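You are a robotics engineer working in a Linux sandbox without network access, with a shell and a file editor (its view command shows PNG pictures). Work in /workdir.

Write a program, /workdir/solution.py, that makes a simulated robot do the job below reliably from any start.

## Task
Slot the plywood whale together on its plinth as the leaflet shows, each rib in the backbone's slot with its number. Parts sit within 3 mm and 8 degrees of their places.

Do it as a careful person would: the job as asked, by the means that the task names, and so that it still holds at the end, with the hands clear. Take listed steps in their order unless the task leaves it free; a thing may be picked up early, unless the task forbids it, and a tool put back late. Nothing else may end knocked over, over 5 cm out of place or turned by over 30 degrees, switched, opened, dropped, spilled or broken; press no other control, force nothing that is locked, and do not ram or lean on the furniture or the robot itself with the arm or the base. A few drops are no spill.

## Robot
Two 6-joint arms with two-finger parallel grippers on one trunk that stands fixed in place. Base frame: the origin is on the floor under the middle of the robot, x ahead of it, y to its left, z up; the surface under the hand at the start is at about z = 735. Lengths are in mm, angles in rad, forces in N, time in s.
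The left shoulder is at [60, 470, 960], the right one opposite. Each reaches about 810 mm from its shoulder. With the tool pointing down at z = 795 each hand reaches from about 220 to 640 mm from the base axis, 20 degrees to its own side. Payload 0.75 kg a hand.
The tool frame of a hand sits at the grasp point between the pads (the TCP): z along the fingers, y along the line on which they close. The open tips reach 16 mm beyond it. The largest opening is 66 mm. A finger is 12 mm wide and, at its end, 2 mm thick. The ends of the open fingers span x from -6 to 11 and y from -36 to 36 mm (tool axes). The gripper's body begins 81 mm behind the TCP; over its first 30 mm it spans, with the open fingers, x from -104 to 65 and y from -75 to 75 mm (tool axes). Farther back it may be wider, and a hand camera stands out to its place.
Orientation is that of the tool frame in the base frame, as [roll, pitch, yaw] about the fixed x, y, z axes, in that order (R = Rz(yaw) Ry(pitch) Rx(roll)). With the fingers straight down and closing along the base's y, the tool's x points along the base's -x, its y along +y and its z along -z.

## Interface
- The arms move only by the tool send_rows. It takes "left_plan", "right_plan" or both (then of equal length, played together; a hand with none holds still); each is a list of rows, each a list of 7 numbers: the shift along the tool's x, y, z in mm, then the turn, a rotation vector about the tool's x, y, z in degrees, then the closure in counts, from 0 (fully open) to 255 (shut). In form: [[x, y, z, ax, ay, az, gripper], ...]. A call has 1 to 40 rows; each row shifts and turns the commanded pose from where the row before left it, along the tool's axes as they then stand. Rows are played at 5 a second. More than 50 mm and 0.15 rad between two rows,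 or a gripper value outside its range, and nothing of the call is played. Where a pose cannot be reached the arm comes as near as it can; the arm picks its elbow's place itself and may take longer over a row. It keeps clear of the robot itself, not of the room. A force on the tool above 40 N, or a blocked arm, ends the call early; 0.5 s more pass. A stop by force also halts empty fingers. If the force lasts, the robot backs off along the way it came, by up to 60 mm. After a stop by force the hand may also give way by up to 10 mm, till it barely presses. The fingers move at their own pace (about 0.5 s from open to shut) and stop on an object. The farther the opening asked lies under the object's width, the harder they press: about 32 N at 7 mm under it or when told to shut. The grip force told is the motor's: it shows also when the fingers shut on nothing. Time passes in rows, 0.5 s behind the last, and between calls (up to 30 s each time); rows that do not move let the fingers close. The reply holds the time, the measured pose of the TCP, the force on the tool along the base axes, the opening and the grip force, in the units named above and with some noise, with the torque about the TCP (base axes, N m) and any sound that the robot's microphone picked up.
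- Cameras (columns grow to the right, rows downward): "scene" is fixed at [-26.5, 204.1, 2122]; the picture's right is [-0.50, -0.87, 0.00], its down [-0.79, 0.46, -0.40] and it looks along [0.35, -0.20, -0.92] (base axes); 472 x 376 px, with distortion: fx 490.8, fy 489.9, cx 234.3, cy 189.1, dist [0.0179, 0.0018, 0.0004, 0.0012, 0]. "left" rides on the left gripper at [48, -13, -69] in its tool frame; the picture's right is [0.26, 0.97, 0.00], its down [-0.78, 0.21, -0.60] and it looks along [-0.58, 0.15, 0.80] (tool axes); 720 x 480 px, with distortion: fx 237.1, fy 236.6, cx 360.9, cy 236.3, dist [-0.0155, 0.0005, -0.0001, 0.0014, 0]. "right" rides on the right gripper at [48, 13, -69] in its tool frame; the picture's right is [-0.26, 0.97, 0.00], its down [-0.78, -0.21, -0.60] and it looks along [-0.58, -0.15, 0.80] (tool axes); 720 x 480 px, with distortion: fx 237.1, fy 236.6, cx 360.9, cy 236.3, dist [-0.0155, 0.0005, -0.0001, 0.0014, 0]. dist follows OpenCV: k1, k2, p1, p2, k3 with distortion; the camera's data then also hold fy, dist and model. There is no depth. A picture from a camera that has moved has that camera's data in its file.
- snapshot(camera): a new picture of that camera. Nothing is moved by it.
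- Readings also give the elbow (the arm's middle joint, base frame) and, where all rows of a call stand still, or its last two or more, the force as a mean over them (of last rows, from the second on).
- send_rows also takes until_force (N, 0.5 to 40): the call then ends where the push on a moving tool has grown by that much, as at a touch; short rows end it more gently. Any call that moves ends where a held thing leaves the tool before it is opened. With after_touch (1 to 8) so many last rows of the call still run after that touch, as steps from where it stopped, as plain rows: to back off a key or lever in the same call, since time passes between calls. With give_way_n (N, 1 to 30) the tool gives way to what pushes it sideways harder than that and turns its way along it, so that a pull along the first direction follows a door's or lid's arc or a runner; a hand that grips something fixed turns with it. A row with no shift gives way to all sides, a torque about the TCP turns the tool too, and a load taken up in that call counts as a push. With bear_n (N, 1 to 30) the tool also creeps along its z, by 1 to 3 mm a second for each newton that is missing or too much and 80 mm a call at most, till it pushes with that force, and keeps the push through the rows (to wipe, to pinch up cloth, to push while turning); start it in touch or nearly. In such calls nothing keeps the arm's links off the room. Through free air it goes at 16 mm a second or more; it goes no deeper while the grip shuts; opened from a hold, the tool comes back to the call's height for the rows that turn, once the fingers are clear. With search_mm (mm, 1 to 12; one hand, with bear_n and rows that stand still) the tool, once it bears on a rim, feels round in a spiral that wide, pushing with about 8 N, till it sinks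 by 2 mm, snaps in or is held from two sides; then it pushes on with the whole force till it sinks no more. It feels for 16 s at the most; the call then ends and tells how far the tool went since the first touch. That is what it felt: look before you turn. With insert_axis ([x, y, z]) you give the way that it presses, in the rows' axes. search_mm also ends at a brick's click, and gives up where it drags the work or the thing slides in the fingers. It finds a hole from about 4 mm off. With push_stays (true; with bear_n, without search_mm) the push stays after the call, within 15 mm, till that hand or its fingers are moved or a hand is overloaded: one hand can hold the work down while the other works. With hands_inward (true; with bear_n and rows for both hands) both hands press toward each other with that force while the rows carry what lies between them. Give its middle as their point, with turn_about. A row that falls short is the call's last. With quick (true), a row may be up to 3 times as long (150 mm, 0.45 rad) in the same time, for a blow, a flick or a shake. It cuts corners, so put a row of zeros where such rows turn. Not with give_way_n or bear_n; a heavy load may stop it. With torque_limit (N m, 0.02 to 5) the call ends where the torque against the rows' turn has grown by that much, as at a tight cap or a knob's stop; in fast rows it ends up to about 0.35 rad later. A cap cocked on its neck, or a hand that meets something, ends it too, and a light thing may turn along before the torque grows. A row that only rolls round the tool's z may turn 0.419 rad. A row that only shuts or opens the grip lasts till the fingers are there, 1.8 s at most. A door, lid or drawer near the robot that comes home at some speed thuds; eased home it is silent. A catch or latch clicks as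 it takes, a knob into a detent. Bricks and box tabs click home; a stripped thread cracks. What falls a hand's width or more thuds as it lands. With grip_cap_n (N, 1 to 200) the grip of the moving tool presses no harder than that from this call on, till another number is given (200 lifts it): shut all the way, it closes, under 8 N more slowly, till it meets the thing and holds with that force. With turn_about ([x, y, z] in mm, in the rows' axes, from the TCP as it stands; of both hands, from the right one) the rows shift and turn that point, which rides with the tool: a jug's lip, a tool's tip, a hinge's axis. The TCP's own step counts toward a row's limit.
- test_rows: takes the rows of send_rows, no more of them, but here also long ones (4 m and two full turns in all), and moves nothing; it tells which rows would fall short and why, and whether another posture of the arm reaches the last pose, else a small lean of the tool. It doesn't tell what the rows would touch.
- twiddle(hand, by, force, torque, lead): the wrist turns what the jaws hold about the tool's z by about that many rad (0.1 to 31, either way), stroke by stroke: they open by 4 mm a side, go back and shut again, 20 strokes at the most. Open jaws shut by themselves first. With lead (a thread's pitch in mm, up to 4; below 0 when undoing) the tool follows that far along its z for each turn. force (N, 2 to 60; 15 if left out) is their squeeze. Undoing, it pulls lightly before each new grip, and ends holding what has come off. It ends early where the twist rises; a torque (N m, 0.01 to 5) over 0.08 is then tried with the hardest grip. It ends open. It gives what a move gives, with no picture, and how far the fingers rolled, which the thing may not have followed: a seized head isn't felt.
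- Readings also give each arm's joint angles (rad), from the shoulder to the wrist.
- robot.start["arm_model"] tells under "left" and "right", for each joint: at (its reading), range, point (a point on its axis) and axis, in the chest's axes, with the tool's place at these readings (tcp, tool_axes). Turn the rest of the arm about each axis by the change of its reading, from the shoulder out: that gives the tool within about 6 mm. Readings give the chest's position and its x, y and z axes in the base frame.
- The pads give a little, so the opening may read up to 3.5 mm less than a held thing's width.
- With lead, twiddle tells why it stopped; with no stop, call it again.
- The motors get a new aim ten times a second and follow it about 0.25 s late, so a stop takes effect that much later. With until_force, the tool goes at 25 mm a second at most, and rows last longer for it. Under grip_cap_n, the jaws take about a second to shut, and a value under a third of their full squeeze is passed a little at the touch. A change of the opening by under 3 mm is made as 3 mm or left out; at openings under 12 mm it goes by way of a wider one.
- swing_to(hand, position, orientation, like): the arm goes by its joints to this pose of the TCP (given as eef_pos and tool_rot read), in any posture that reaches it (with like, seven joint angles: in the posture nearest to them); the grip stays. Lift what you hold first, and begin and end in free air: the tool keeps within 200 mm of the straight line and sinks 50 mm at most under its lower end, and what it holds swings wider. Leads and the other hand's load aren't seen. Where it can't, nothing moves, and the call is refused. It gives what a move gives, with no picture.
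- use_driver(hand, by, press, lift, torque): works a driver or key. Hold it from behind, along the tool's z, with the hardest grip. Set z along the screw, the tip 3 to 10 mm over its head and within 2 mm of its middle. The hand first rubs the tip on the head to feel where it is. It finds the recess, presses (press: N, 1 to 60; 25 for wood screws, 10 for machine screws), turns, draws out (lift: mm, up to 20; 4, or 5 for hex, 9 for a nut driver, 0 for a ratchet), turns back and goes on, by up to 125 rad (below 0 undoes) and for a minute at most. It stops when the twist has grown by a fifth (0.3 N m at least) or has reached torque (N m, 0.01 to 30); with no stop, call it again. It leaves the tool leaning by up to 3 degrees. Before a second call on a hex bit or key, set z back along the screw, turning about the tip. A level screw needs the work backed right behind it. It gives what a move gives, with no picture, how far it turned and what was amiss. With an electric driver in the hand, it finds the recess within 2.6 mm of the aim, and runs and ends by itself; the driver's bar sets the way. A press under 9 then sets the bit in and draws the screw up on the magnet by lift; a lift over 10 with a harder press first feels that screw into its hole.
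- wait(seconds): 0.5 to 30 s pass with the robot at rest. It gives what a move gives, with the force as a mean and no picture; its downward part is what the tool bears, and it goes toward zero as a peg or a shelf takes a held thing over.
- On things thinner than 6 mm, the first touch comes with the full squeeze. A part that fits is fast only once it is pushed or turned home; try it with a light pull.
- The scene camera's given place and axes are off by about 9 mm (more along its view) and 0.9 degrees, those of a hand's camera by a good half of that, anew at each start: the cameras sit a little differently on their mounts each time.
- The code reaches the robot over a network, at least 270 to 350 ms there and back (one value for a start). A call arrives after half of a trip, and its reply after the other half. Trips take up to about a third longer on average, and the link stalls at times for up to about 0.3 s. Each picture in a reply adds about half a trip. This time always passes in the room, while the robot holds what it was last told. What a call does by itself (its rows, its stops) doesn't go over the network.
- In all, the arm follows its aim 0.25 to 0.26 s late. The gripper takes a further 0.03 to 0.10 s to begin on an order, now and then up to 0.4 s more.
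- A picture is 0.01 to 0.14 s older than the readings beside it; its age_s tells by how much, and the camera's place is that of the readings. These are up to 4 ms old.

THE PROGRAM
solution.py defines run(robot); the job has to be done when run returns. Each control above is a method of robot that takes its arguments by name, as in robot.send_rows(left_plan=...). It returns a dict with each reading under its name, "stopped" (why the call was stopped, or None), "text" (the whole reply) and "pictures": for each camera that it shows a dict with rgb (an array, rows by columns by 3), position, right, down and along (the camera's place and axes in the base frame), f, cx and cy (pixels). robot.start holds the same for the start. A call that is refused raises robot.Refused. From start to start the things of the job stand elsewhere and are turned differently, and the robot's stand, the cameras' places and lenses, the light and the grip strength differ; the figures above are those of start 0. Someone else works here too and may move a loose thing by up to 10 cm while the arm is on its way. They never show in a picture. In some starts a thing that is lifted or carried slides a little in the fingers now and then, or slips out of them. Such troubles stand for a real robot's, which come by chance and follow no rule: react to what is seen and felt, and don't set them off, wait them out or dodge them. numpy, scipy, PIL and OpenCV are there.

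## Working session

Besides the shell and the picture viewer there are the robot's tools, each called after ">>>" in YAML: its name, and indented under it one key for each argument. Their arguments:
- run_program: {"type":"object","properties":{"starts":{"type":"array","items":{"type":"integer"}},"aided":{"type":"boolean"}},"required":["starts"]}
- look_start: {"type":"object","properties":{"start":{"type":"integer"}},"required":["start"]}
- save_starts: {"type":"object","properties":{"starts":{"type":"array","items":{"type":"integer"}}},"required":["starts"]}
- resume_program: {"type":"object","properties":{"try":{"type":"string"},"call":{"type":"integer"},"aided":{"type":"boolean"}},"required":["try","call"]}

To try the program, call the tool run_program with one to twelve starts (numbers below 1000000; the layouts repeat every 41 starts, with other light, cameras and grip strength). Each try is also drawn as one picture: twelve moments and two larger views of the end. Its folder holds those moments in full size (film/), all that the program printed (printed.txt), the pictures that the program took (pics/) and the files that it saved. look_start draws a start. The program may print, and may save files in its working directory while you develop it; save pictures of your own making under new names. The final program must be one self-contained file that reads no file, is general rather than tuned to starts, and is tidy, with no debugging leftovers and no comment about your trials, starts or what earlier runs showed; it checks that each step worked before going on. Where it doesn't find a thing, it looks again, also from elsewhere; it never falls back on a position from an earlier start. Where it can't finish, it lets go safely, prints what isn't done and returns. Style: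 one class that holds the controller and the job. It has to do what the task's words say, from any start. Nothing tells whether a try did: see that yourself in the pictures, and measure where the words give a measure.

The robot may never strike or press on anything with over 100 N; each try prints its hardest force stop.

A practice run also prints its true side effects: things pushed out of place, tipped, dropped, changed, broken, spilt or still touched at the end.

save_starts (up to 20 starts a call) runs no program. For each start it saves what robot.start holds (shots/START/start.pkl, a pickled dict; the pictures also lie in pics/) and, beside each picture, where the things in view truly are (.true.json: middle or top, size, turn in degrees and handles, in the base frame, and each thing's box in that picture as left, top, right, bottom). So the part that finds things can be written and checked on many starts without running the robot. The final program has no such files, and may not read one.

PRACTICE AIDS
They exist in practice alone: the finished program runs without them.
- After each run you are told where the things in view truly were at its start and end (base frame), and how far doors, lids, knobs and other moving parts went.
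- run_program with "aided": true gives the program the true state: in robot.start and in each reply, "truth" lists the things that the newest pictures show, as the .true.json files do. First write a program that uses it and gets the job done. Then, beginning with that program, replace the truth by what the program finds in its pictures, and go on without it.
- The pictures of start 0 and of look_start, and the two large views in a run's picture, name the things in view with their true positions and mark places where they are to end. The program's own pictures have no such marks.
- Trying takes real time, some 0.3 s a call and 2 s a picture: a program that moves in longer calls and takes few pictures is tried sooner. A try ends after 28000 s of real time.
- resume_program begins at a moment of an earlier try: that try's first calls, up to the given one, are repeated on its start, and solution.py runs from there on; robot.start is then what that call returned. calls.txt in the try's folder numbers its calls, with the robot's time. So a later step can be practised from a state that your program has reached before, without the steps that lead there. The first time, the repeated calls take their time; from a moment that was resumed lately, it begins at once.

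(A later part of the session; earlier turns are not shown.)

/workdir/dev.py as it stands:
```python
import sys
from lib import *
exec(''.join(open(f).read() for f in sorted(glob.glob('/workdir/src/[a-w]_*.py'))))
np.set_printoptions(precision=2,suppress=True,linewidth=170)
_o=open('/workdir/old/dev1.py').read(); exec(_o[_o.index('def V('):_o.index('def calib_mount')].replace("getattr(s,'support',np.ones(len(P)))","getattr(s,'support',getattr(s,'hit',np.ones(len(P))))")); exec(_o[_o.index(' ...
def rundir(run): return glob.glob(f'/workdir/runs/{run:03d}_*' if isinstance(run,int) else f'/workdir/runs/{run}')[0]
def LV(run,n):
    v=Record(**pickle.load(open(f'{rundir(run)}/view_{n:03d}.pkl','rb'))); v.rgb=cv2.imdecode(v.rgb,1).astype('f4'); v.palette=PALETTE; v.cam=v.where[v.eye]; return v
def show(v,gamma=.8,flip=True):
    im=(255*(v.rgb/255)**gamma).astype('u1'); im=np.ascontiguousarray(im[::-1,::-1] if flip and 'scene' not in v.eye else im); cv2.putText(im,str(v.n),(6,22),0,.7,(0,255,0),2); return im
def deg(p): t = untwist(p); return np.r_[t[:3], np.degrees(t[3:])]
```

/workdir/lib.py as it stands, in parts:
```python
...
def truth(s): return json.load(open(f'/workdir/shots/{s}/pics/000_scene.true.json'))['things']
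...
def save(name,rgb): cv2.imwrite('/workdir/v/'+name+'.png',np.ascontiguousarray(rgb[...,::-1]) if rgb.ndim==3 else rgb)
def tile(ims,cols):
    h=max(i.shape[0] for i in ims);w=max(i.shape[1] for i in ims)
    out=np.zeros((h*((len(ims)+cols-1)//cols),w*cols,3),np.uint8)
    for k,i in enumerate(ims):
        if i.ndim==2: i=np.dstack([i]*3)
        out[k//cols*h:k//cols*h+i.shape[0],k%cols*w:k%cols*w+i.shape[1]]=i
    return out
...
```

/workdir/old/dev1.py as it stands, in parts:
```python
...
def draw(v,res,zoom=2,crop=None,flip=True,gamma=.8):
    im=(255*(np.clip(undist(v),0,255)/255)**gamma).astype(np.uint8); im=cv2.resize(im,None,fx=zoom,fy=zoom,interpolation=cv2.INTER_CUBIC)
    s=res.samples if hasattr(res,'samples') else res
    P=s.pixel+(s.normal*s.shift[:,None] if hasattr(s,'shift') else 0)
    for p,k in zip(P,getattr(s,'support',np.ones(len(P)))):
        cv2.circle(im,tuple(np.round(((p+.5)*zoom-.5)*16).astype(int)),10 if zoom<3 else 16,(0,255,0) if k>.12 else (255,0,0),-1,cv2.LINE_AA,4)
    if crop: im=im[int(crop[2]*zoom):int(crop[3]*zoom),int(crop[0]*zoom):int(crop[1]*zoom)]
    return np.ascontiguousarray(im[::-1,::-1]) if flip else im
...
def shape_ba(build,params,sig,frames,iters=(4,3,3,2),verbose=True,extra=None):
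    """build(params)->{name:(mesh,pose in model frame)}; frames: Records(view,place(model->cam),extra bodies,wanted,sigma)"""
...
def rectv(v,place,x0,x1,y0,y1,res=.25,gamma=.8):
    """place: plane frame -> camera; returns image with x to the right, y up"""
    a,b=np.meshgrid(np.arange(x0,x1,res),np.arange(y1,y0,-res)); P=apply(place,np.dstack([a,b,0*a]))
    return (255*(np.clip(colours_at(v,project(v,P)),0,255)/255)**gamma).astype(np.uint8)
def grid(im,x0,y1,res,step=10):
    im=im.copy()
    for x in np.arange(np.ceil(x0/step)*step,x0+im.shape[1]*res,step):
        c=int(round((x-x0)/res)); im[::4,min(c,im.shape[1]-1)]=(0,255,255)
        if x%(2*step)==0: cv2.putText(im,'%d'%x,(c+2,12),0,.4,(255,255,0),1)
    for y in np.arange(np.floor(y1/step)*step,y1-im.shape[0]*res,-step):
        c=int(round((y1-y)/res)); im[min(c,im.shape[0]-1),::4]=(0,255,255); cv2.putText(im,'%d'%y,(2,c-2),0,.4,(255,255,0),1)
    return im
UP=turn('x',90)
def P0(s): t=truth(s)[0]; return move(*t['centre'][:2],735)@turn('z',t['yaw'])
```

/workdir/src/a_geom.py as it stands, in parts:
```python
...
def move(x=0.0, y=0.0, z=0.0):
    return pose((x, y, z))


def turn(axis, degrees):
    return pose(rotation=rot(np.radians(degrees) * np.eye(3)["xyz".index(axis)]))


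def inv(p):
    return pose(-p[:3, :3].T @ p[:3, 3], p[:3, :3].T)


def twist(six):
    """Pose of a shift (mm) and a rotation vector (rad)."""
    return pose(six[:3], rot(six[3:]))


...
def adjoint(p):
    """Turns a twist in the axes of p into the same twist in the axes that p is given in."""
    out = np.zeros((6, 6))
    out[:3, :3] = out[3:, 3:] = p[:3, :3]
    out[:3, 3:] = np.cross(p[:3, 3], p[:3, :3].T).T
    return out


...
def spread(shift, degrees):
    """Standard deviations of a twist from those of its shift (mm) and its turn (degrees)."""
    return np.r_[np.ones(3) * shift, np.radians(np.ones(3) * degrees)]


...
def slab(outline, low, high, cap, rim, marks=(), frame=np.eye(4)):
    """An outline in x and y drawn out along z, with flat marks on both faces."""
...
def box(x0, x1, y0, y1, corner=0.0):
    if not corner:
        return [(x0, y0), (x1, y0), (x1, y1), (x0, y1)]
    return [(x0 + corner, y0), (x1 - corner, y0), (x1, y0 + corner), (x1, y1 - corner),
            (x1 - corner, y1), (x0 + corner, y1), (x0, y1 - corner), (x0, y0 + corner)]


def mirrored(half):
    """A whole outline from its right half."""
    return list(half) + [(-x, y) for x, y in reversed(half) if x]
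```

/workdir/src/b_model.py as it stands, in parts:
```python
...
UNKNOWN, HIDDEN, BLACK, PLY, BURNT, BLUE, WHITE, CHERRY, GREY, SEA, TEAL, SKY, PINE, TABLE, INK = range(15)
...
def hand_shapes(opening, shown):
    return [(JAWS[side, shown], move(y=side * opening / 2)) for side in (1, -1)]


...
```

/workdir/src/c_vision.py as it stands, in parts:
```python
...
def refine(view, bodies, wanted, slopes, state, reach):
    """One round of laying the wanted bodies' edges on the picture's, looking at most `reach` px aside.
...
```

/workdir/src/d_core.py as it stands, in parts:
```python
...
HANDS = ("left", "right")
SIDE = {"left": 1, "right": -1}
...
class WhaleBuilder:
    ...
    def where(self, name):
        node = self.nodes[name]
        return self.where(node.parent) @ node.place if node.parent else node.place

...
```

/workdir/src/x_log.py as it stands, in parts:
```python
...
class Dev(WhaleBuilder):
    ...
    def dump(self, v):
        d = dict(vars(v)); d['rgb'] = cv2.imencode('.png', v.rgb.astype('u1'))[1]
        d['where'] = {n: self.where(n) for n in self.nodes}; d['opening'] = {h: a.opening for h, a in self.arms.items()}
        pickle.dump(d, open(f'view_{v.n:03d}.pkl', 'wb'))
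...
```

>>> run_program:
  starts: [2,6]
  aided: true

```text
start 2: the program ran to its end; ended at 512 s after 173 calls; force stops 0; side effects: none; picture: runs/009_start2/film.png
truly, at the start (base frame, mm): slotted plinth middle [452.0, -46.0, 745.0], turned -92.0 degrees; plywood leg middle [558.0, 333.0, 782.0], turned -105.0 degrees; plywood leg middle [584.0, -384.0, 782.0], turned -77.0 degrees; blue wave middle [297.0, 404.0, 757.0], turned -105.0 degrees; teal wave middle [374.0, -431.0, 757.0], turned -77.0 degrees; black name plate middle [321.0, -443.0, 756.0], turned -77.0 degrees; beige rib middle [337.0, 345.0, 772.0], turned -105.0 degrees; blue rib middle [389.0, 331.0, 776.0], turned -105.0 degrees; white flipper rib middle [454.0, 361.0, 779.0], turned -105.0 degrees; beige rib middle [494.0, 302.0, 780.0], turned -105.0 degrees; blue rib middle [518.0, 391.0, 779.0], turned -105.0 degrees; white rib middle [414.0, 420.0, 778.0], turned -105.0 degrees; beige rib middle [542.0, -441.0, 775.0], turned -77.0 degrees; blue rib middle [522.0, -351.0, 772.0], turned -77.0 degrees; white rib middle [469.0, -363.0, 769.0], turned -77.0 degrees; beige rib middle [436.0, -464.0, 766.0], turned -77.0 degrees
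truly, at the end (base frame, mm): slotted plinth middle [452.0, -46.0, 745.0], turned -92.0 degrees; plywood leg middle [558.0, 333.0, 782.0], turned -105.0 degrees; plywood leg middle [584.0, -384.0, 782.0], turned -77.0 degrees; blue wave middle [297.0, 404.0, 757.0], turned -105.0 degrees; teal wave middle [374.0, -431.0, 757.0], turned -77.0 degrees; black name plate middle [321.0, -443.0, 756.0], turned -77.0 degrees; beige rib middle [337.0, 345.0, 772.0], turned -105.0 degrees; blue rib middle [389.0, 331.0, 776.0], turned -105.0 degrees; white flipper rib middle [454.0, 361.0, 779.0], turned -105.0 degrees; beige rib middle [494.0, 302.0, 780.0], turned -105.0 degrees; blue rib middle [518.0, 391.0, 779.0], turned -105.0 degrees; white rib middle [414.0, 420.0, 778.0], turned -105.0 degrees; beige rib middle [542.0, -441.0, 775.0], turned -77.0 degrees; blue rib middle [522.0, -351.0, 772.0], turned -77.0 degrees; white rib middle [469.0, -363.0, 769.0], turned -77.0 degrees; beige rib middle [436.0, -464.0, 766.0], turned -77.0 degrees

start 6: the program ran to its end; ended at 544 s after 178 calls; force stops 0; side effects: none; picture: runs/009_start6/film.png
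truly, at the start (base frame, mm): slotted plinth middle [441.0, 7.0, 745.0], turned -94.0 degrees; plywood leg middle [599.0, 321.0, 782.0], turned -103.0 degrees; plywood leg middle [569.0, -364.0, 782.0], turned -90.0 degrees; blue wave middle [336.0, 384.0, 757.0], turned -103.0 degrees; teal wave middle [353.0, -364.0, 757.0], turned -90.0 degrees; black name plate middle [299.0, -364.0, 756.0], turned -90.0 degrees; beige rib middle [378.0, 327.0, 772.0], turned -103.0 degrees; blue rib middle [431.0, 314.0, 776.0], turned -103.0 degrees; white flipper rib middle [494.0, 346.0, 779.0], turned -103.0 degrees; beige rib middle [536.0, 289.0, 780.0], turned -103.0 degrees; blue rib middle [557.0, 379.0, 779.0], turned -103.0 degrees; white rib middle [452.0, 404.0, 778.0], turned -103.0 degrees; beige rib middle [515.0, -410.0, 775.0], turned -90.0 degrees; blue rib middle [515.0, -318.0, 772.0], turned -90.0 degrees; white rib middle [461.0, -318.0, 769.0], turned -90.0 degrees; beige rib middle [407.0, -410.0, 766.0], turned -90.0 degrees
truly, at the end (base frame, mm): slotted plinth middle [441.0, 7.0, 745.0], turned -94.0 degrees; plywood leg middle [599.0, 321.0, 782.0], turned -103.0 degrees; plywood leg middle [569.0, -364.0, 782.0], turned -90.0 degrees; blue wave middle [336.0, 384.0, 757.0], turned -103.0 degrees; teal wave middle [353.0, -364.0, 757.0], turned -90.0 degrees; black name plate middle [299.0, -364.0, 756.0], turned -90.0 degrees; beige rib middle [378.0, 327.0, 772.0], turned -103.0 degrees; blue rib middle [431.0, 314.0, 776.0], turned -103.0 degrees; white flipper rib middle [494.0, 346.0, 779.0], turned -103.0 degrees; beige rib middle [536.0, 289.0, 780.0], turned -103.0 degrees; blue rib middle [557.0, 379.0, 779.0], turned -103.0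 degrees; white rib middle [452.0, 404.0, 778.0], turned -103.0 degrees; beige rib middle [515.0, -410.0, 775.0], turned -90.0 degrees; blue rib middle [515.0, -318.0, 772.0], turned -90.0 degrees; white rib middle [461.0, -318.0, 769.0], turned -90.0 degrees; beige rib middle [407.0, -410.0, 766.0], turned -90.0 degrees
```

```bash
cd /workdir; for s in 2 6; do grep -v '^[lr] t' runs/009_start$s/log.txt | sed 's/ camera//; s/  */ /g' | cut -c1-190; done; grep "\['" runs/009_start*/log.txt | head -3; cat > t.py <<'E'
from dev import *
fs=sorted(glob.glob('runs/009_start6/view_*')); N=len(fs)
save('a',tile([cv2.resize(show(LV('009_start6',n)),(240,160),interpolation=cv2.INTER_AREA) for n in range(12,N)],8))
E
python t.py
```

```text
 reg 0 left left:155/156 moved [-5.26 4.91 3.15 0.17 0.13 0.06]
 reg 1 left left:109/109 moved [ 0.02 0.03 -0.08 0.14 0. 0.1 ]
left [ 51. -17.34 -72.07 -31.53 -23.81 72.36]
 reg 2 right right:142/143 moved [ 3.4 -4.01 -1.26 -0.13 -0.19 0.2 ]
 reg 3 right right:118/118 moved [-0.02 0.03 -0.04 -0.02 -0.02 -0. ]
right [ 44.16 16.44 -68.22 -25.4 -33.2 100.63]
search 0.8007358312606812 [453.8 -42.85 735. -0. -0. -91.5 ] {'name': 'slotted plinth', 'centre': [452.0, -46.0, 745.0], 'size': [330.0, 126.0, 20.0], 'yaw': -92.0, 'tilt': 0, 'foot_top_z': 
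[454.33 -38.68 735. 0. 0. -91.45]
search 0.6642773747444153 [442.67 -46.71 735. 0. 0. -88.95]
 reg 5 left plinth:378/463 moved [ 0.69 1.25 -1.47 -2. -1.56 -1.95]
 reg 6 left plinth:391/391 moved [ 2.65 -5.94 1.68 -1.63 -0.05 -1.8 ]
 reg 7 left plinth:388/388 moved [ 0.82 -0.09 0. -0.04 -0.12 0.01]
 reg 8 left plinth:422/424 moved [ 0.4 0.03 0.55 -0. -0.1 -0.01]
 reg 9 left plinth:440/455 moved [-0.16 2.3 1.9 0.16 -0.1 0.28]
 reg 10 left plinth:518/568 moved [-0.54 -0.7 -1.01 -0.29 0.21 0.18]
 reg 11 left plinth:256/256 moved [-0.02 0.27 -0.52 0.06 -0.04 0.11]
 reg 12 left plinth:234/234 moved [-0.01 -0.17 0.54 0.09 -0.05 -0.02]
SKIP [455.84 21.3 755. ] -150 0 -20 -143.9354744116497
 reg 13 left plinth:452/452 moved [ 0.71 0.06 0.21 0.06 -0.29 0.01]
 reg 29 left moved [ 0. 0. 0. -0. -0. 0.]
 reg 30 left plinth:313/323 moved [-0.72 0.42 0.67 0.03 0.03 0.08]
 reg 31 left plinth:131/199 moved [-0.6 -0.82 -0.26 -0.01 -0.02 -0.14]
 reg 32 left plinth:74/74 moved [ 0.37 0.43 0.2 0.04 -0.11 0.04]
 reg 33 left plinth:363/363 moved [0.22 0.05 0.02 0.07 0.04 0.01]
 reg 34 left plinth:288/339 moved [-0.12 0.05 -0.28 -0.05 0.06 -0.05]
search 0.6118658185005188 [448.8 -58.04 735. 0. -0. -90.41]
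 reg 35 right plinth:425/446 moved [-2.89 3.24 13.8 1.76 2.89 -0.93]
 reg 36 right plinth:477/477 moved [ 2.17 -0.17 -1.47 -0.33 0.33 0.03]
 reg 37 right plinth:437/438 moved [ 1.6 -2.21 0.22 -0.26 0.03 0.03]
 reg 38 right plinth:439/440 moved [-0.02 0.17 0.12 0. -0. -0.04]
 reg 39 right plinth:394/404 moved [0.41 0.84 0.61 0.05 0.14 0.09]
 reg 40 right plinth:531/570 moved [-0.29 -0.1 -0.3 0.04 0.05 0.06]
 reg 41 right plinth:316/316 moved [ 0.75 0.08 -0.17 -0. -0.1 -0.05]
 reg 42 right plinth:313/313 moved [-0.06 -0.16 0.27 -0.02 0.03 0.08]
SKIP [463.56 -92.65 755. ] 150 0 20 -108.09372345526651
 reg 43 right plinth:415/417 moved [ 0.03 -0.15 -0.02 -0.03 -0. -0.04]
 reg 59 right plinth:131/131 moved [-0.83 0.3 0.22 0.09 0.09 -0.01]
 reg 60 right plinth:261/261 moved [ 0.77 0.41 -0.71 0. -0.09 0.11]
 reg 61 right plinth:302/339 moved [-0.04 0.11 0.18 -0.19 -0.09 -0.08]
 reg 62 right moved [-0. 0. -0. -0. -0. 0.]
 reg 63 right plinth:267/276 moved [ 0.16 -0.25 0.11 0.13 -0.05 0.12]
 reg 64 right plinth:217/288 moved [ 0.32 0.29 0.18 -0.03 0.04 -0.02]
 reg 65 right plinth:214/246 moved [-0.06 -0.18 -0.48 -0.08 -0.14 0.07]
 reg 66 right plinth:298/356 moved [ 0.44 0.08 0.06 0.12 0.05 -0.17]
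 reg 67 right plinth:289/382 moved [-0.32 -0.27 -0.09 -0. -0.02 0.03]
SKIP [ 297.04 -146.83 760. ] 45 45 0 -41.512059303103825
 reg 68 right plinth:217/217 moved [ 0.53 0.09 0.53 0.04 -0.13 0.04]
 reg 69 right plinth:167/209 moved [ 0.39 0.41 0.23 0.13 -0.08 -0.03]
[ 0.71 -0.18 -0.53 -0. -0. -0.03] [-0.09 -0.9 0.95] [ 0. 4. -4. -14. 8. -1. 83. 3. -7. -0. 5. 1. 3. -2. 0.]
[ 1.01 -0.2 0.11 -0. 0. 0.01] [ 0.7 1.57 -0.12] [ 4. 2. 2. 7. -2. 0. -1. -30. 3. -0. -1. 1. 1. -1. 0.]
 reg 0 left left:169/170 moved [ 3.95 -0.26 0.91 0.28 -0.05 0.04]
 reg 1 left left:111/112 moved [-0.01 -0.01 -0.01 0.01 0.01 -0. ]
left [ 46. -13.21 -70.04 -31.27 -23.77 72.41]
 reg 2 right right:160/161 moved [ 1.15 2.74 -3.06 0.11 -0.27 -0.27]
 reg 3 right right:117/117 moved [-0.03 0.04 -0.01 0.11 -0.04 0.06]
right [ 45.99 10.05 -66.41 -25.49 -33.06 101.11]
search 0.841090977191925 [443.43 -1.98 735. -0. -0. -95. ] {'name': 'slotted plinth', 'centre': [441.0, 7.0, 745.0], 'size': [330.0, 126.0, 20.0], 'yaw': -94.0, 'tilt': 0, 'foot_top_z': [735
[444.09 -1.04 735. 0. 0. -94.97]
search 0.637077808380127 [442.54 -4.01 735. -0. 0. -90.97]
 reg 5 left plinth:408/453 moved [-0.17 -1.08 5.24 0.67 -2.16 -0.16]
 reg 6 left plinth:406/406 moved [ 1.12 -1.5 -0.82 -0.79 -0.71 -0.34]
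 reg 7 left plinth:398/399 moved [ 0.83 0.29 -0.25 0.15 0.27 -0. ]
 reg 8 left plinth:392/404 moved [ 0.17 0.14 0.25 0.06 -0.06 -0.01]
 reg 9 left plinth:383/386 moved [-0.06 0.42 0.52 0.01 -0.05 -0.01]
 reg 10 left plinth:450/490 moved [ 0.25 -0.67 -0.57 -0.29 0.05 0.15]
 reg 11 left plinth:292/292 moved [-0.22 0.04 -0.25 -0.06 0.07 0.04]
 reg 12 left plinth:317/317 moved [-0.04 -0.21 0.18 -0.02 0.01 0.05]
SKIP [449.28 58.74 755. ] -150 0 -20 -117.25118034946877
 reg 13 left plinth:447/449 moved [ 0.62 0.03 0.13 0.04 -0.18 -0.02]
 reg 29 left moved [-0. 0. -0. 0. -0. -0.]
 reg 30 left plinth:288/299 moved [ 0.07 0.52 -0.05 0.15 -0.04 0.03]
 reg 31 left plinth:167/211 moved [-0.72 -0.15 -0.39 -0.07 0.03 -0.06]
 reg 32 left plinth:46/46 moved [-0.41 0.05 0.15 -0.03 0.05 0.05]
 reg 33 left plinth:340/341 moved [ 0.06 0.52 -0.27 0.11 0.06 0.09]
 reg 34 left plinth:279/337 moved [-0.05 -0.6 0.31 -0.21 0.05 -0.02]
search 0.5783661007881165 [442.67 11.99 735. -0. -0. -94.74]
 reg 35 right plinth:424/462 moved [ 0.15 -0.44 -0.44 -0.03 0.66 0.38]
 reg 36 right plinth:452/453 moved [-0.7 -0.48 -0. -0.72 0.21 0.12]
 reg 37 right plinth:453/454 moved [-0.24 0.1 -0.46 0.16 -0.25 -0.01]
 reg 38 right plinth:454/454 moved [ 0.27 0.28 0.46 -0. 0.01 -0.02]
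 reg 39 right plinth:395/398 moved [ 0.09 0.09 0.21 0.05 -0. 0.09]
 reg 40 right plinth:525/550 moved [-0.52 -0.01 0.07 -0.07 0.1 -0.02]
 reg 41 right plinth:320/320 moved [ 0.29 0.01 -0.36 0.04 -0.17 -0.02]
 reg 42 right plinth:316/316 moved [-0.41 0.42 0.24 0.09 0.03 -0.06]
SKIP [434.7 -49.16 755. ] 150 0 20 -110.88205884901231
 reg 43 right plinth:456/456 moved [-0.03 0.13 0.03 -0.05 -0.03 0.08]
 reg 59 right plinth:118/118 moved [-0.34 0.27 0.01 0.01 0.01 -0.03]
 reg 60 right plinth:259/259 moved [ 0.17 0.55 -0.2 0.1 0.08 0.02]
 reg 61 right plinth:360/386 moved [ 0.12 -0.49 0.29 -0.3 -0.02 0.04]
 reg 62 right moved [ 0. 0. 0. -0. -0. 0.]
 reg 63 right plinth:300/311 moved [-0.3 -1.02 0.42 -0.07 0. 0.03]
 reg 64 right plinth:253/310 moved [-0.23 2.1 -0.21 0.13 0.08 -0.2 ]
 reg 65 right plinth:246/284 moved [-0.4 -0.44 -0.33 -0.05 -0.04 0.06]
 reg 66 right plinth:286/344 moved [-0.44 -0.44 -0.41 0. -0.01 0.11]
 reg 67 right plinth:329/396 moved [ 0.22 0.01 0.21 -0.02 -0.03 -0.1 ]
 reg 68 right plinth:217/259 moved [ 0.44 0.44 0.5 0.04 0.08 -0.13]
 reg 69 right plinth:223/223 moved [-0.32 -0.86 0.27 -0.11 -0.07 0.23]
 reg 70 right plinth:192/238 moved [ 0.94 -0.34 -1.68 -0.15 -0.26 -0.08]
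[ 0.54 -0.02 -0.62 -0. -0. 0.03] [ 0.38 -0.65 0.8 ] [-0. 0. -1. -2. 3. 3. 24. 27. 6. -0. 1. 1. 3. -0. 0.]
[ 0.76 -0.08 -0.22 -0. -0. -0.01] [0.03 0.66 0.1 ] [ 2. -2. 1. 4. 6. -4. -7. 15. -2. -0. 1. -4. 6. 3. 0.]
```

View /workdir/v/a.png

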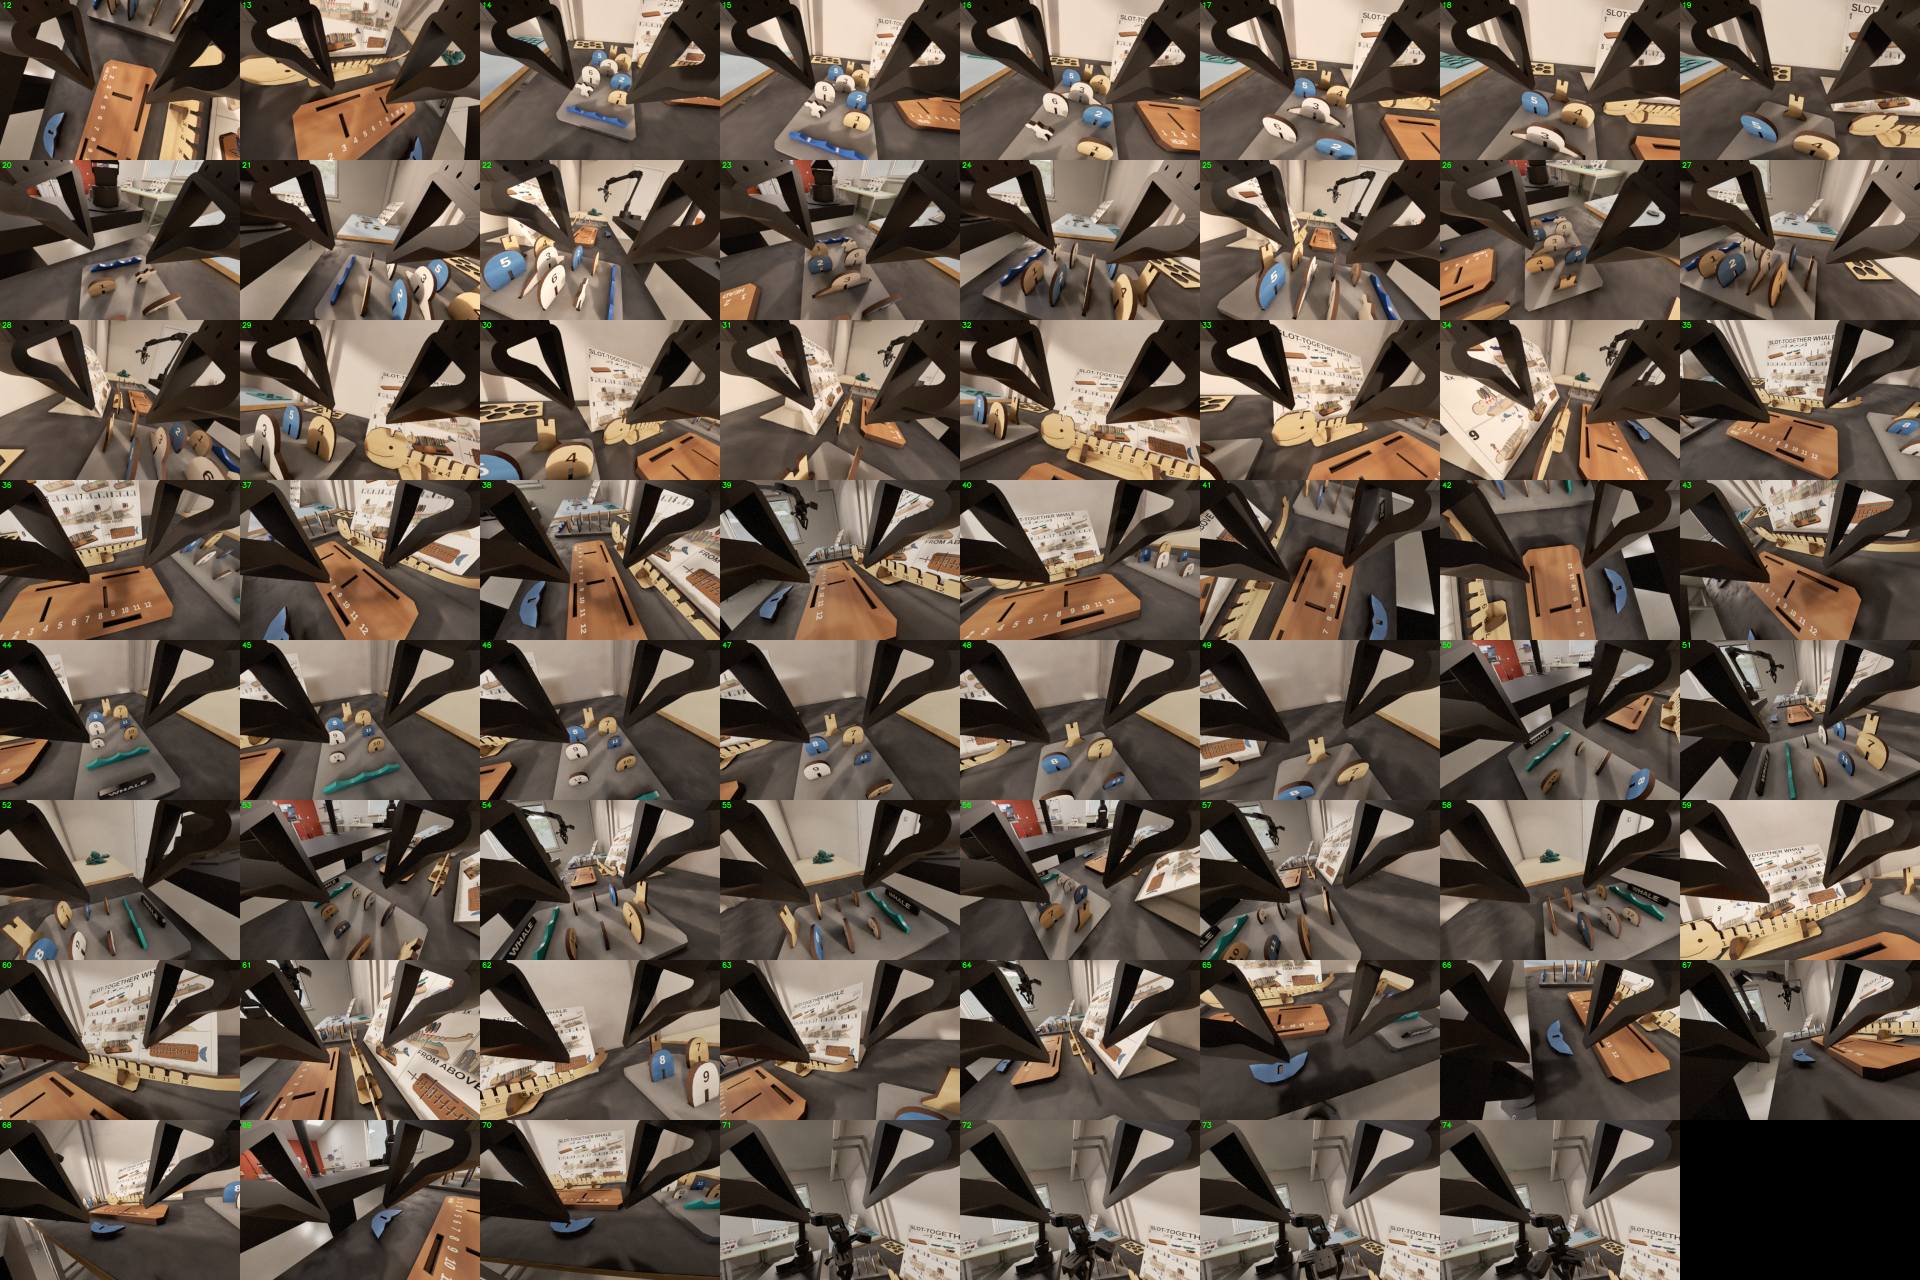

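```bash
cd /workdir; cat > rk.py <<'E'
from dev import *
def rack0(s,side):
    T=truth(s); w=[t for t in T if 'wave' in t['name'] and t['centre'][1]*side>0][0]; l=[t for t in T if 'leg' in t['name'] and t['centre'][1]*side>0][0]
    a=np.radians(w['yaw']); d=np.array([-np.sin(a),np.cos(a)]); yaw=np.degrees(np.arctan2(*(np.array(l['centre'][:2])-w['centre'][:2])[::-1]))-90
    c=np.array(l['centre'][:2])-135*d; return move(*c,735)@turn('z',yaw)
def true_world(run,s):
    v=LV(run,70 if s==6 else 69); return v.where['plinth']@inv(P0(s))
E
cat > t.py <<'E'
from rk import *
W=true_world('009_start6',6); print(deg(inv(P0(6))@W@P0(6)))
ims=[]
for side,L in ((1,((14,-135),(15,-81),(16,-27),(17,27),(18,81),(19,135))),(-1,((44,-135),(45,-81),(46,-27),(47,27)))):
  R=W@rack0(6,side)
  for n,y in L:
    v=LV('009_start6',n); im=rectv(v,inv(v.cam)@R@move(y=y-3)@UP,-100,100,10,95,.28)
    ims.append(grid(im,-100,95,.28))
save('a',tile(ims,2))
E
python t.py
```

```text
[-1.65 -4.17 -0.    0.   -0.    0.61]
```

View /workdir/v/a.png

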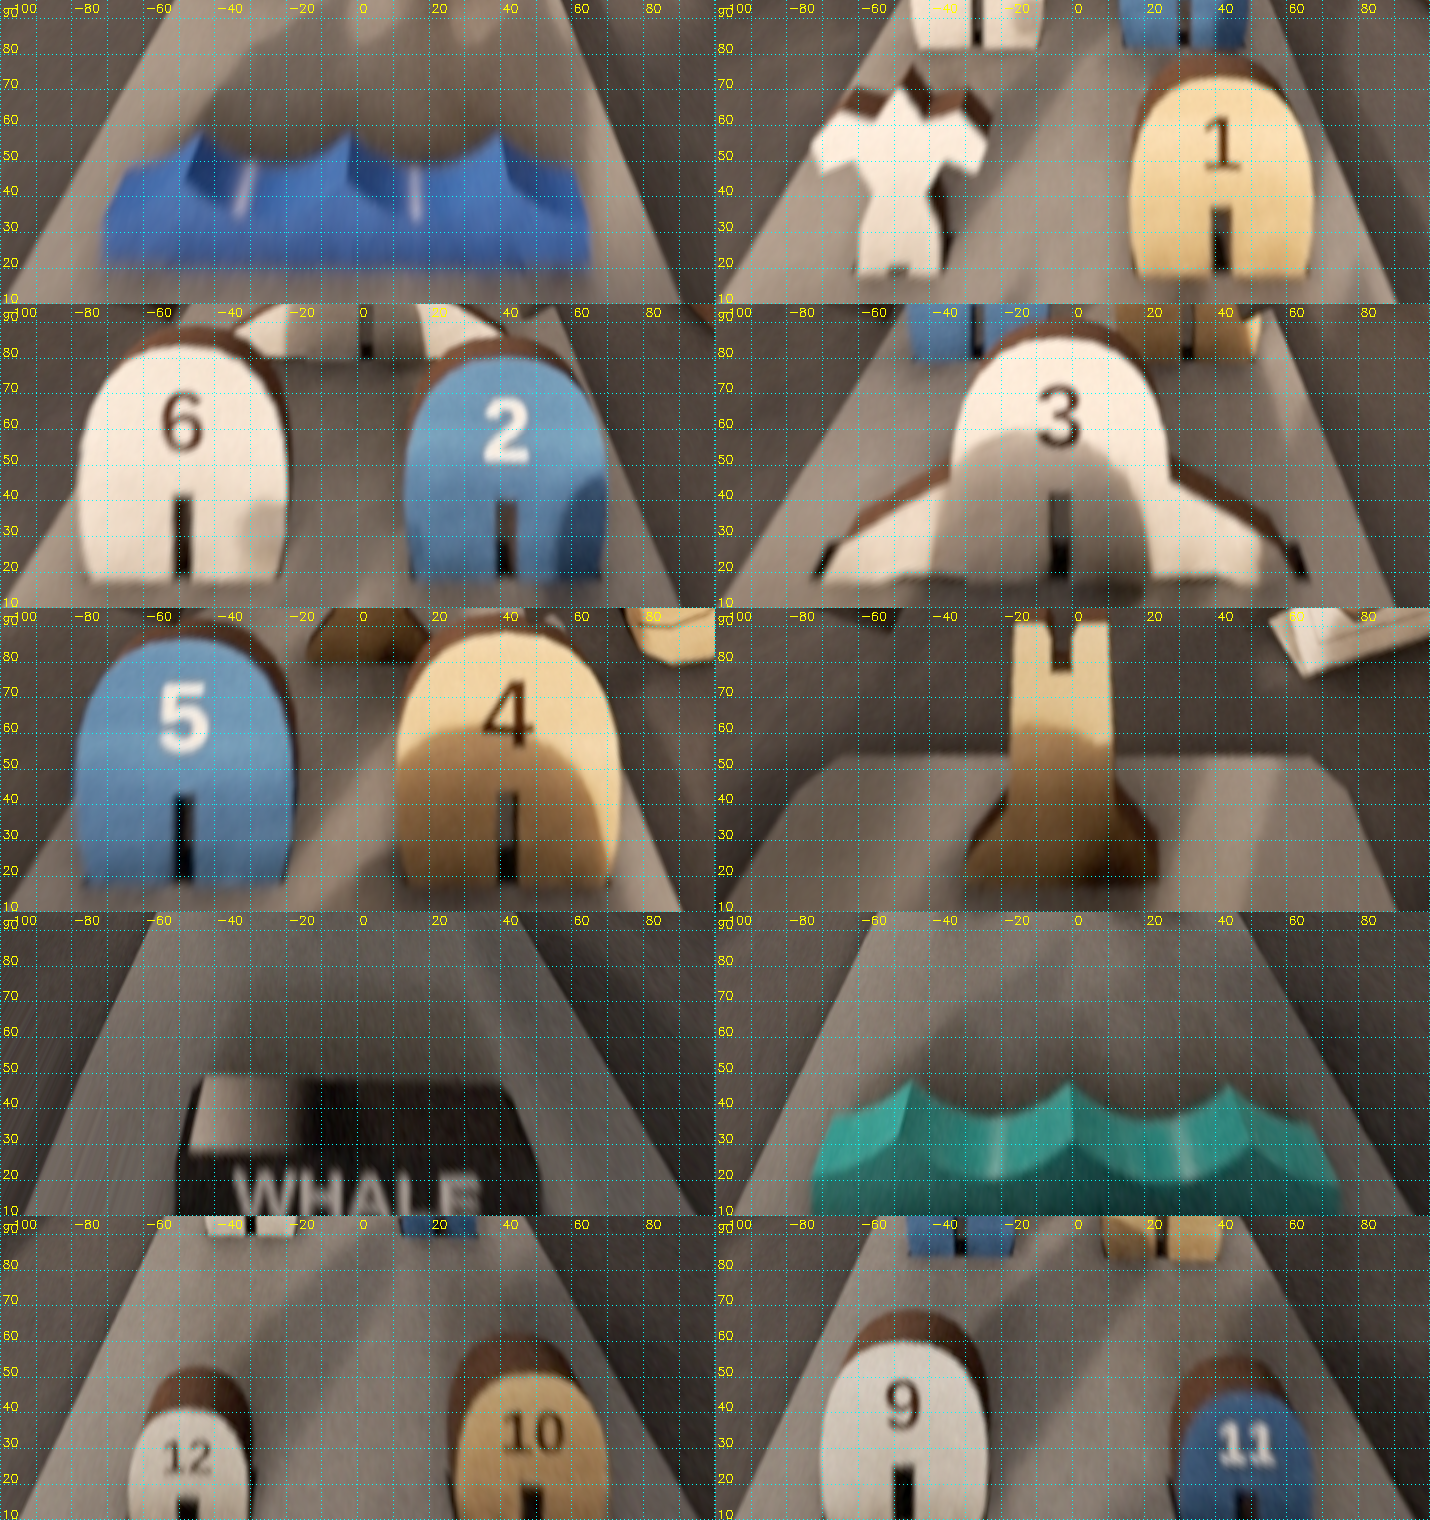

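```bash
cd /workdir; cat > parts.py <<'E'
from rk import *
def plate(outline,face,rim=BURNT,marks=()): return slab(outline,-3,3,face,rim,marks,UP)
def slot_half(p,depth): return [(0,depth),(p['sw']/2,depth),(p['sw']/2,p['sd']),(p['sw']/2+p['sc'],0)]
def rib_half(p,k):
    a,h=p[f'a{k}'],p[f'h{k}']; t=np.linspace(-np.pi/2,np.pi/2,17)[1:]; e=2/p['n']
    o=[(a*abs(np.cos(u))**e if u<1.57 else 0,h/2+h/2*np.sign(u)*abs(np.sin(u))**e) for u in t]
    if k==3: o=[q for q,u in zip(o,t) if u<-.7]+[(p[f'f{i}x'],p[f'f{i}z']) for i in range(5)]+[q for q,u in zip(o,t) if u>.1]
    return slot_half(p,p[f's{k}'])+o
def wave_half(p):
    x=np.linspace(70,0,13); return [(p['wt']-p['wc'],0),(p['wt'],p['wd']),(p['wt'],p['wz']),(70,p['wz'])]+[(u,p[f'w{min(i%8,8-i%8)}']) for i,u in enumerate(x)]
def leg_half(p): return [(22-p['lc'],0),(22,p['ld']),(22,p['lz']),(28,p['lz']),(28,p['l1z']),(p['l2x'],p['l2z']),(p['l3x'],86),(p['lw']/2+p['lsc'],86),(p['lw']/2,86-p['lsd']),(p['lw']/2,p['ls']),(0,p['ls'])]
def name_half(p): return [(35-p['nc'],0),(35,p['nd']),(35,p['nz']),(48,p['nz']),(48,34-p['ne']),(48-p['ne'],34)]
def spout_half(p): return [(0,p['ps']),(p['pw']/2,p['ps']),(p['pw']/2,p['pd']),(p['pw']/2+p['pc'],0)]+[(p[f'p{i}x'],p[f'p{i}z']) for i in range(8)]+[(0,p['ph'])]
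P=dict(n=2.5,sw=6.4,sd=4,sc=1.8,wt=50,wc=1.5,wd=2,wz=14,w0=27,w1=27.6,w2=29.3,w3=32,w4=36,lc=1.5,ld=2,lz=14,l1z=18,l2x=15,l2z=33,l3x=13.3,lw=6.4,lsc=1.8,lsd=4,ls=72,nc=1.5,nd=2,nz=14,ne=2,ps=14,pw=6.4,pd=4,pc=1.8,ph=65,rh=17,rx=90,ry=160,rc=10)
for k,(w,h) in enumerate([(52,67),(58,74),(62,80),(64,83),(62,81),(59,77),(55,73),(50,67),(45,60),(40,54),(36,48),(33,43)],1): P[f'a{k}'],P[f'h{k}'],P[f's{k}']=w/2,h,.45*h
for i,q in enumerate([(36,12),(62,6),(69,11),(58,24),(31,38)]): P[f'f{i}x'],P[f'f{i}z']=q
for i,q in enumerate([(11.5,0),(11.5,22),(7.5,33),(12,43),(21,40.5),(25,47),(17,58),(7,55)]): P[f'p{i}x'],P[f'p{i}z']=q
RIBC=[PLY,BLUE,WHITE]
def shape(p,name):
    if name.startswith('rib'): k=int(name[4:]); return plate(mirrored(rib_half(p,k)),RIBC[(k-1)%3])
    if 'wave' in name: c=SEA if 'blue' in name else TEAL; return plate(mirrored(wave_half(p)),c,c)
    if 'leg' in name: return plate(mirrored(leg_half(p)),PLY)
    if name=='spout': return plate(mirrored(spout_half(p)),WHITE)
    return plate(mirrored(name_half(p)),BLACK,BLACK)
RACK={'left':{'blue wave':(0,-135),'rib 1':(46,-81),'spout':(-46,-81),'rib 2':(46,-27),'rib 6':(-46,-27),'rib 3':(0,27),'rib 4':(46,81),'rib 5':(-46,81),'front leg':(0,135)},
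 'right':{'name plate':(0,-135),'teal wave':(0,-81),'rib 10':(46,-27),'rib 12':(-46,-27),'rib 11':(46,27),'rib 9':(-46,27),'rib 7':(46,81),'rib 8':(-46,81),'hind leg':(0,135)}}
_c={}
def cshape(p,name):
    class T(dict):
        used=[]
        def __getitem__(s,k): s.used.append(k); return dict.__getitem__(s,k)
    if name not in _c: t=T(p); t.used=[]; shape(t,name); _c[name]=(sorted(set(t.used)),{})
    key=tuple(p[k] for k in _c[name][0])
    if key not in _c[name][1]: _c[name][1][key]=shape(p,name)
    return _c[name][1][key]
def build_racks(p):
    B={'rack':(slab(box(-p['rx'],p['rx'],-p['ry'],p['ry'],p['rc']),0,p['rh'],GREY,GREY),np.eye(4))}
    for side in RACK:
        for n,(x,y) in RACK[side].items(): B[n]=(cshape(p,n),move(x,y,4))
    return B
def fit6(v,bodies,wanted,root,frame=np.eye(4)):
    """rigid fit of the wanted bodies (camera frame); returns the change and the samples"""
    st=np.zeros(6); reach=60; ch=np.eye(4)
    while True:
        B=[(m,ch@p if k in wanted else p) for k,(m,p) in enumerate(bodies)]
        s=refine(v,B,wanted,{k:adjoint(inv(B[k][1])@frame)@root for k in wanted},st,reach)
        ch=frame@twist(root@s.state)@inv(frame); st=s.state
        if s.reach<=3: return ch,s
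        reach=12 if s.reach>20 else 6 if s.reach>7 else 3
def hidden(v): return {f'{h}{i}':(m,inv(v.cam)@v.where[h]@p) for h in HANDS for i,(m,p) in enumerate(hand_shapes(v.opening[h],False))}
E
cat > t.py <<'E'
from parts import *
B=build_racks(P); fr=[]
for run,s in(('009_start6',6),('009_start2',2)):
  W=true_world(run,s)
  for side,ns in(('left',range(14,29)),('right',range(44,59))):
    R=W@rack0(s,SIDE[side]); only=['rack',*RACK[side]]
    for n in ns:
        v=LV(run,n); pl=inv(v.cam)@R; ex=hidden(v)
        ch,sm=fit6(v,[(B[k][0],pl@B[k][1]) for k in only]+list(ex.values()),range(len(only)),np.diag(spread(4,.7)),pl)
        print(n,'%d/%d'%(sm.hit.sum(),len(sm.hit)),end=' ')
        if sm.hit.mean()>.5: fr.append(Record(view=v,place=ch@pl,extra=ex,only=only,key=(s,n)))
sig={'*':2,'n':.3,**{f'h{k}':.3 for k in range(1,11)}}
p=shape_ba(build_racks,P,sig,fr,(5,4,3,3))
pickle.dump(p,open('parts.pkl','wb')); pickle.dump([(f.key,f.place) for f in fr],open('rackfr.pkl','wb'))
save('a',tile([draw(f.view,f.samples,2,(150,570,0,260)) for f in fr if f.key in((6,15),(6,17),(6,24),(6,45),(6,47),(6,54))],2))
E
time python t.py
```

```text
14 399/560 15 452/598 16 513/641 17 443/588 18 375/523 19 322/454 20 320/448 21 440/642 22 647/843 23 367/618 24 605/929 25 624/876 26 408/587 27 460/771 28 476/725 44 356/477 45 384/454 46 391/491 47 413/506 48 378/486 49 318/399 50 351/462 51 576/763 52 565/711 53 404/615 54 535/687 55 531/745 56 339/543 57 455/614 58 470/708 14 446/595 15 479/643 16 493/615 17 448/595 18 371/492 19 336/440 20 330/474 21 510/675 22 629/843 23 420/635 24 670/924 25 648/889 26 360/573 27 545/763 28 520/734 44 360/471 45 368/431 46 369/474 47 429/500 48 399/481 49 361/434 50 375/493 51 566/748 52 584/678 53 400/582 54 555/718 55 534/711 56 388/555 57 446/611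 58 453/722 n 48375 inl 0.854 med 0.15
n=2.33 sw=6.02 sd=4.00(±2.0) sc=1.80(±2.0) wt=49.96(±1.6) wc=1.50(±2.0) wd=2.00(±2.0) wz=12.46 w0=25.19(±0.2) w1=26.09 w2=28.00 w3=31.23 w4=36.05 lc=1.50(±2.0) ld=2.00(±2.0) lz=12.53(±0.2) l1z=18.02(±0.2) l2x=15.14 l2z=34.19(±0.2) l3x=13.24 lw=6.10 lsc=1.78 lsd=3.87(±0.4) ls=72.40 nc=1.50(±2.0) nd=2.00(±2.0) nz=12.49 ne=3.96(±0.2) ps=13.88(±0.5) pw=5.24(±0.7) pd=4.00(±2.0) pc=1.80(±2.0) ph=64.16(±0.2) rh=16.44 rx=92.02 ry=157.97 rc=7.94 a1=26.03 h1=67.18 s1=30.69(±0.3) a2=28.97 h2=74.46 s2=34.18(±0.4) a3=30.90 h3=80.27 s3=36.65(±0.3) a4=32.01 h4=82.91 s4=38.03(±0.3) a5=31.05 h5=81.06 s5=37.01(±0.4) a6=29.66 h6=77.25 s6=34.98(±0.3) a7=27.54 h7=72.68 s7=33.31(±0.3) a8=24.97 h8=67.05 s8=30.73(±0.3) a9=22.61 h9=60.50 s9=27.52(±0.3) a10=20.04 h10=54.11 s10=24.64(±0.4) a11=17.99 h11=48.49 s11=22.34(±0.4) a12=16.06 h12=42.83 s12=19.39(±0.4) f0x=35.44(±0.8) f0z=14.22(±0.2) f1x=62.86(±2.0) f1z=10.67(±0.8) f2x=68.47(±1.1) f2z=10.65(±1.7) f3x=61.54(±0.3) f3z=21.84(±0.3) f4x=31.19 f4z=40.18(±0.2) p0x=11.56(±0.6) p0z=0.00(±2.0) p1x=11.53(±0.2) p1z=22.64(±0.8) p2x=7.57(±0.2) p2z=34.08(±0.4) p3x=12.98(±0.3) p3z=43.31(±0.3) p4x=22.12(±0.2) p4z=39.83(±0.3) p5x=25.18 p5z=48.20(±0.2) p6x=17.14(±0.2) p6z=57.20(±0.2) p7x=7.18(±0.2) p7z=54.43(±0.2)
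real	0m13.197s
user	0m21.005s
sys	0m0.480s
```

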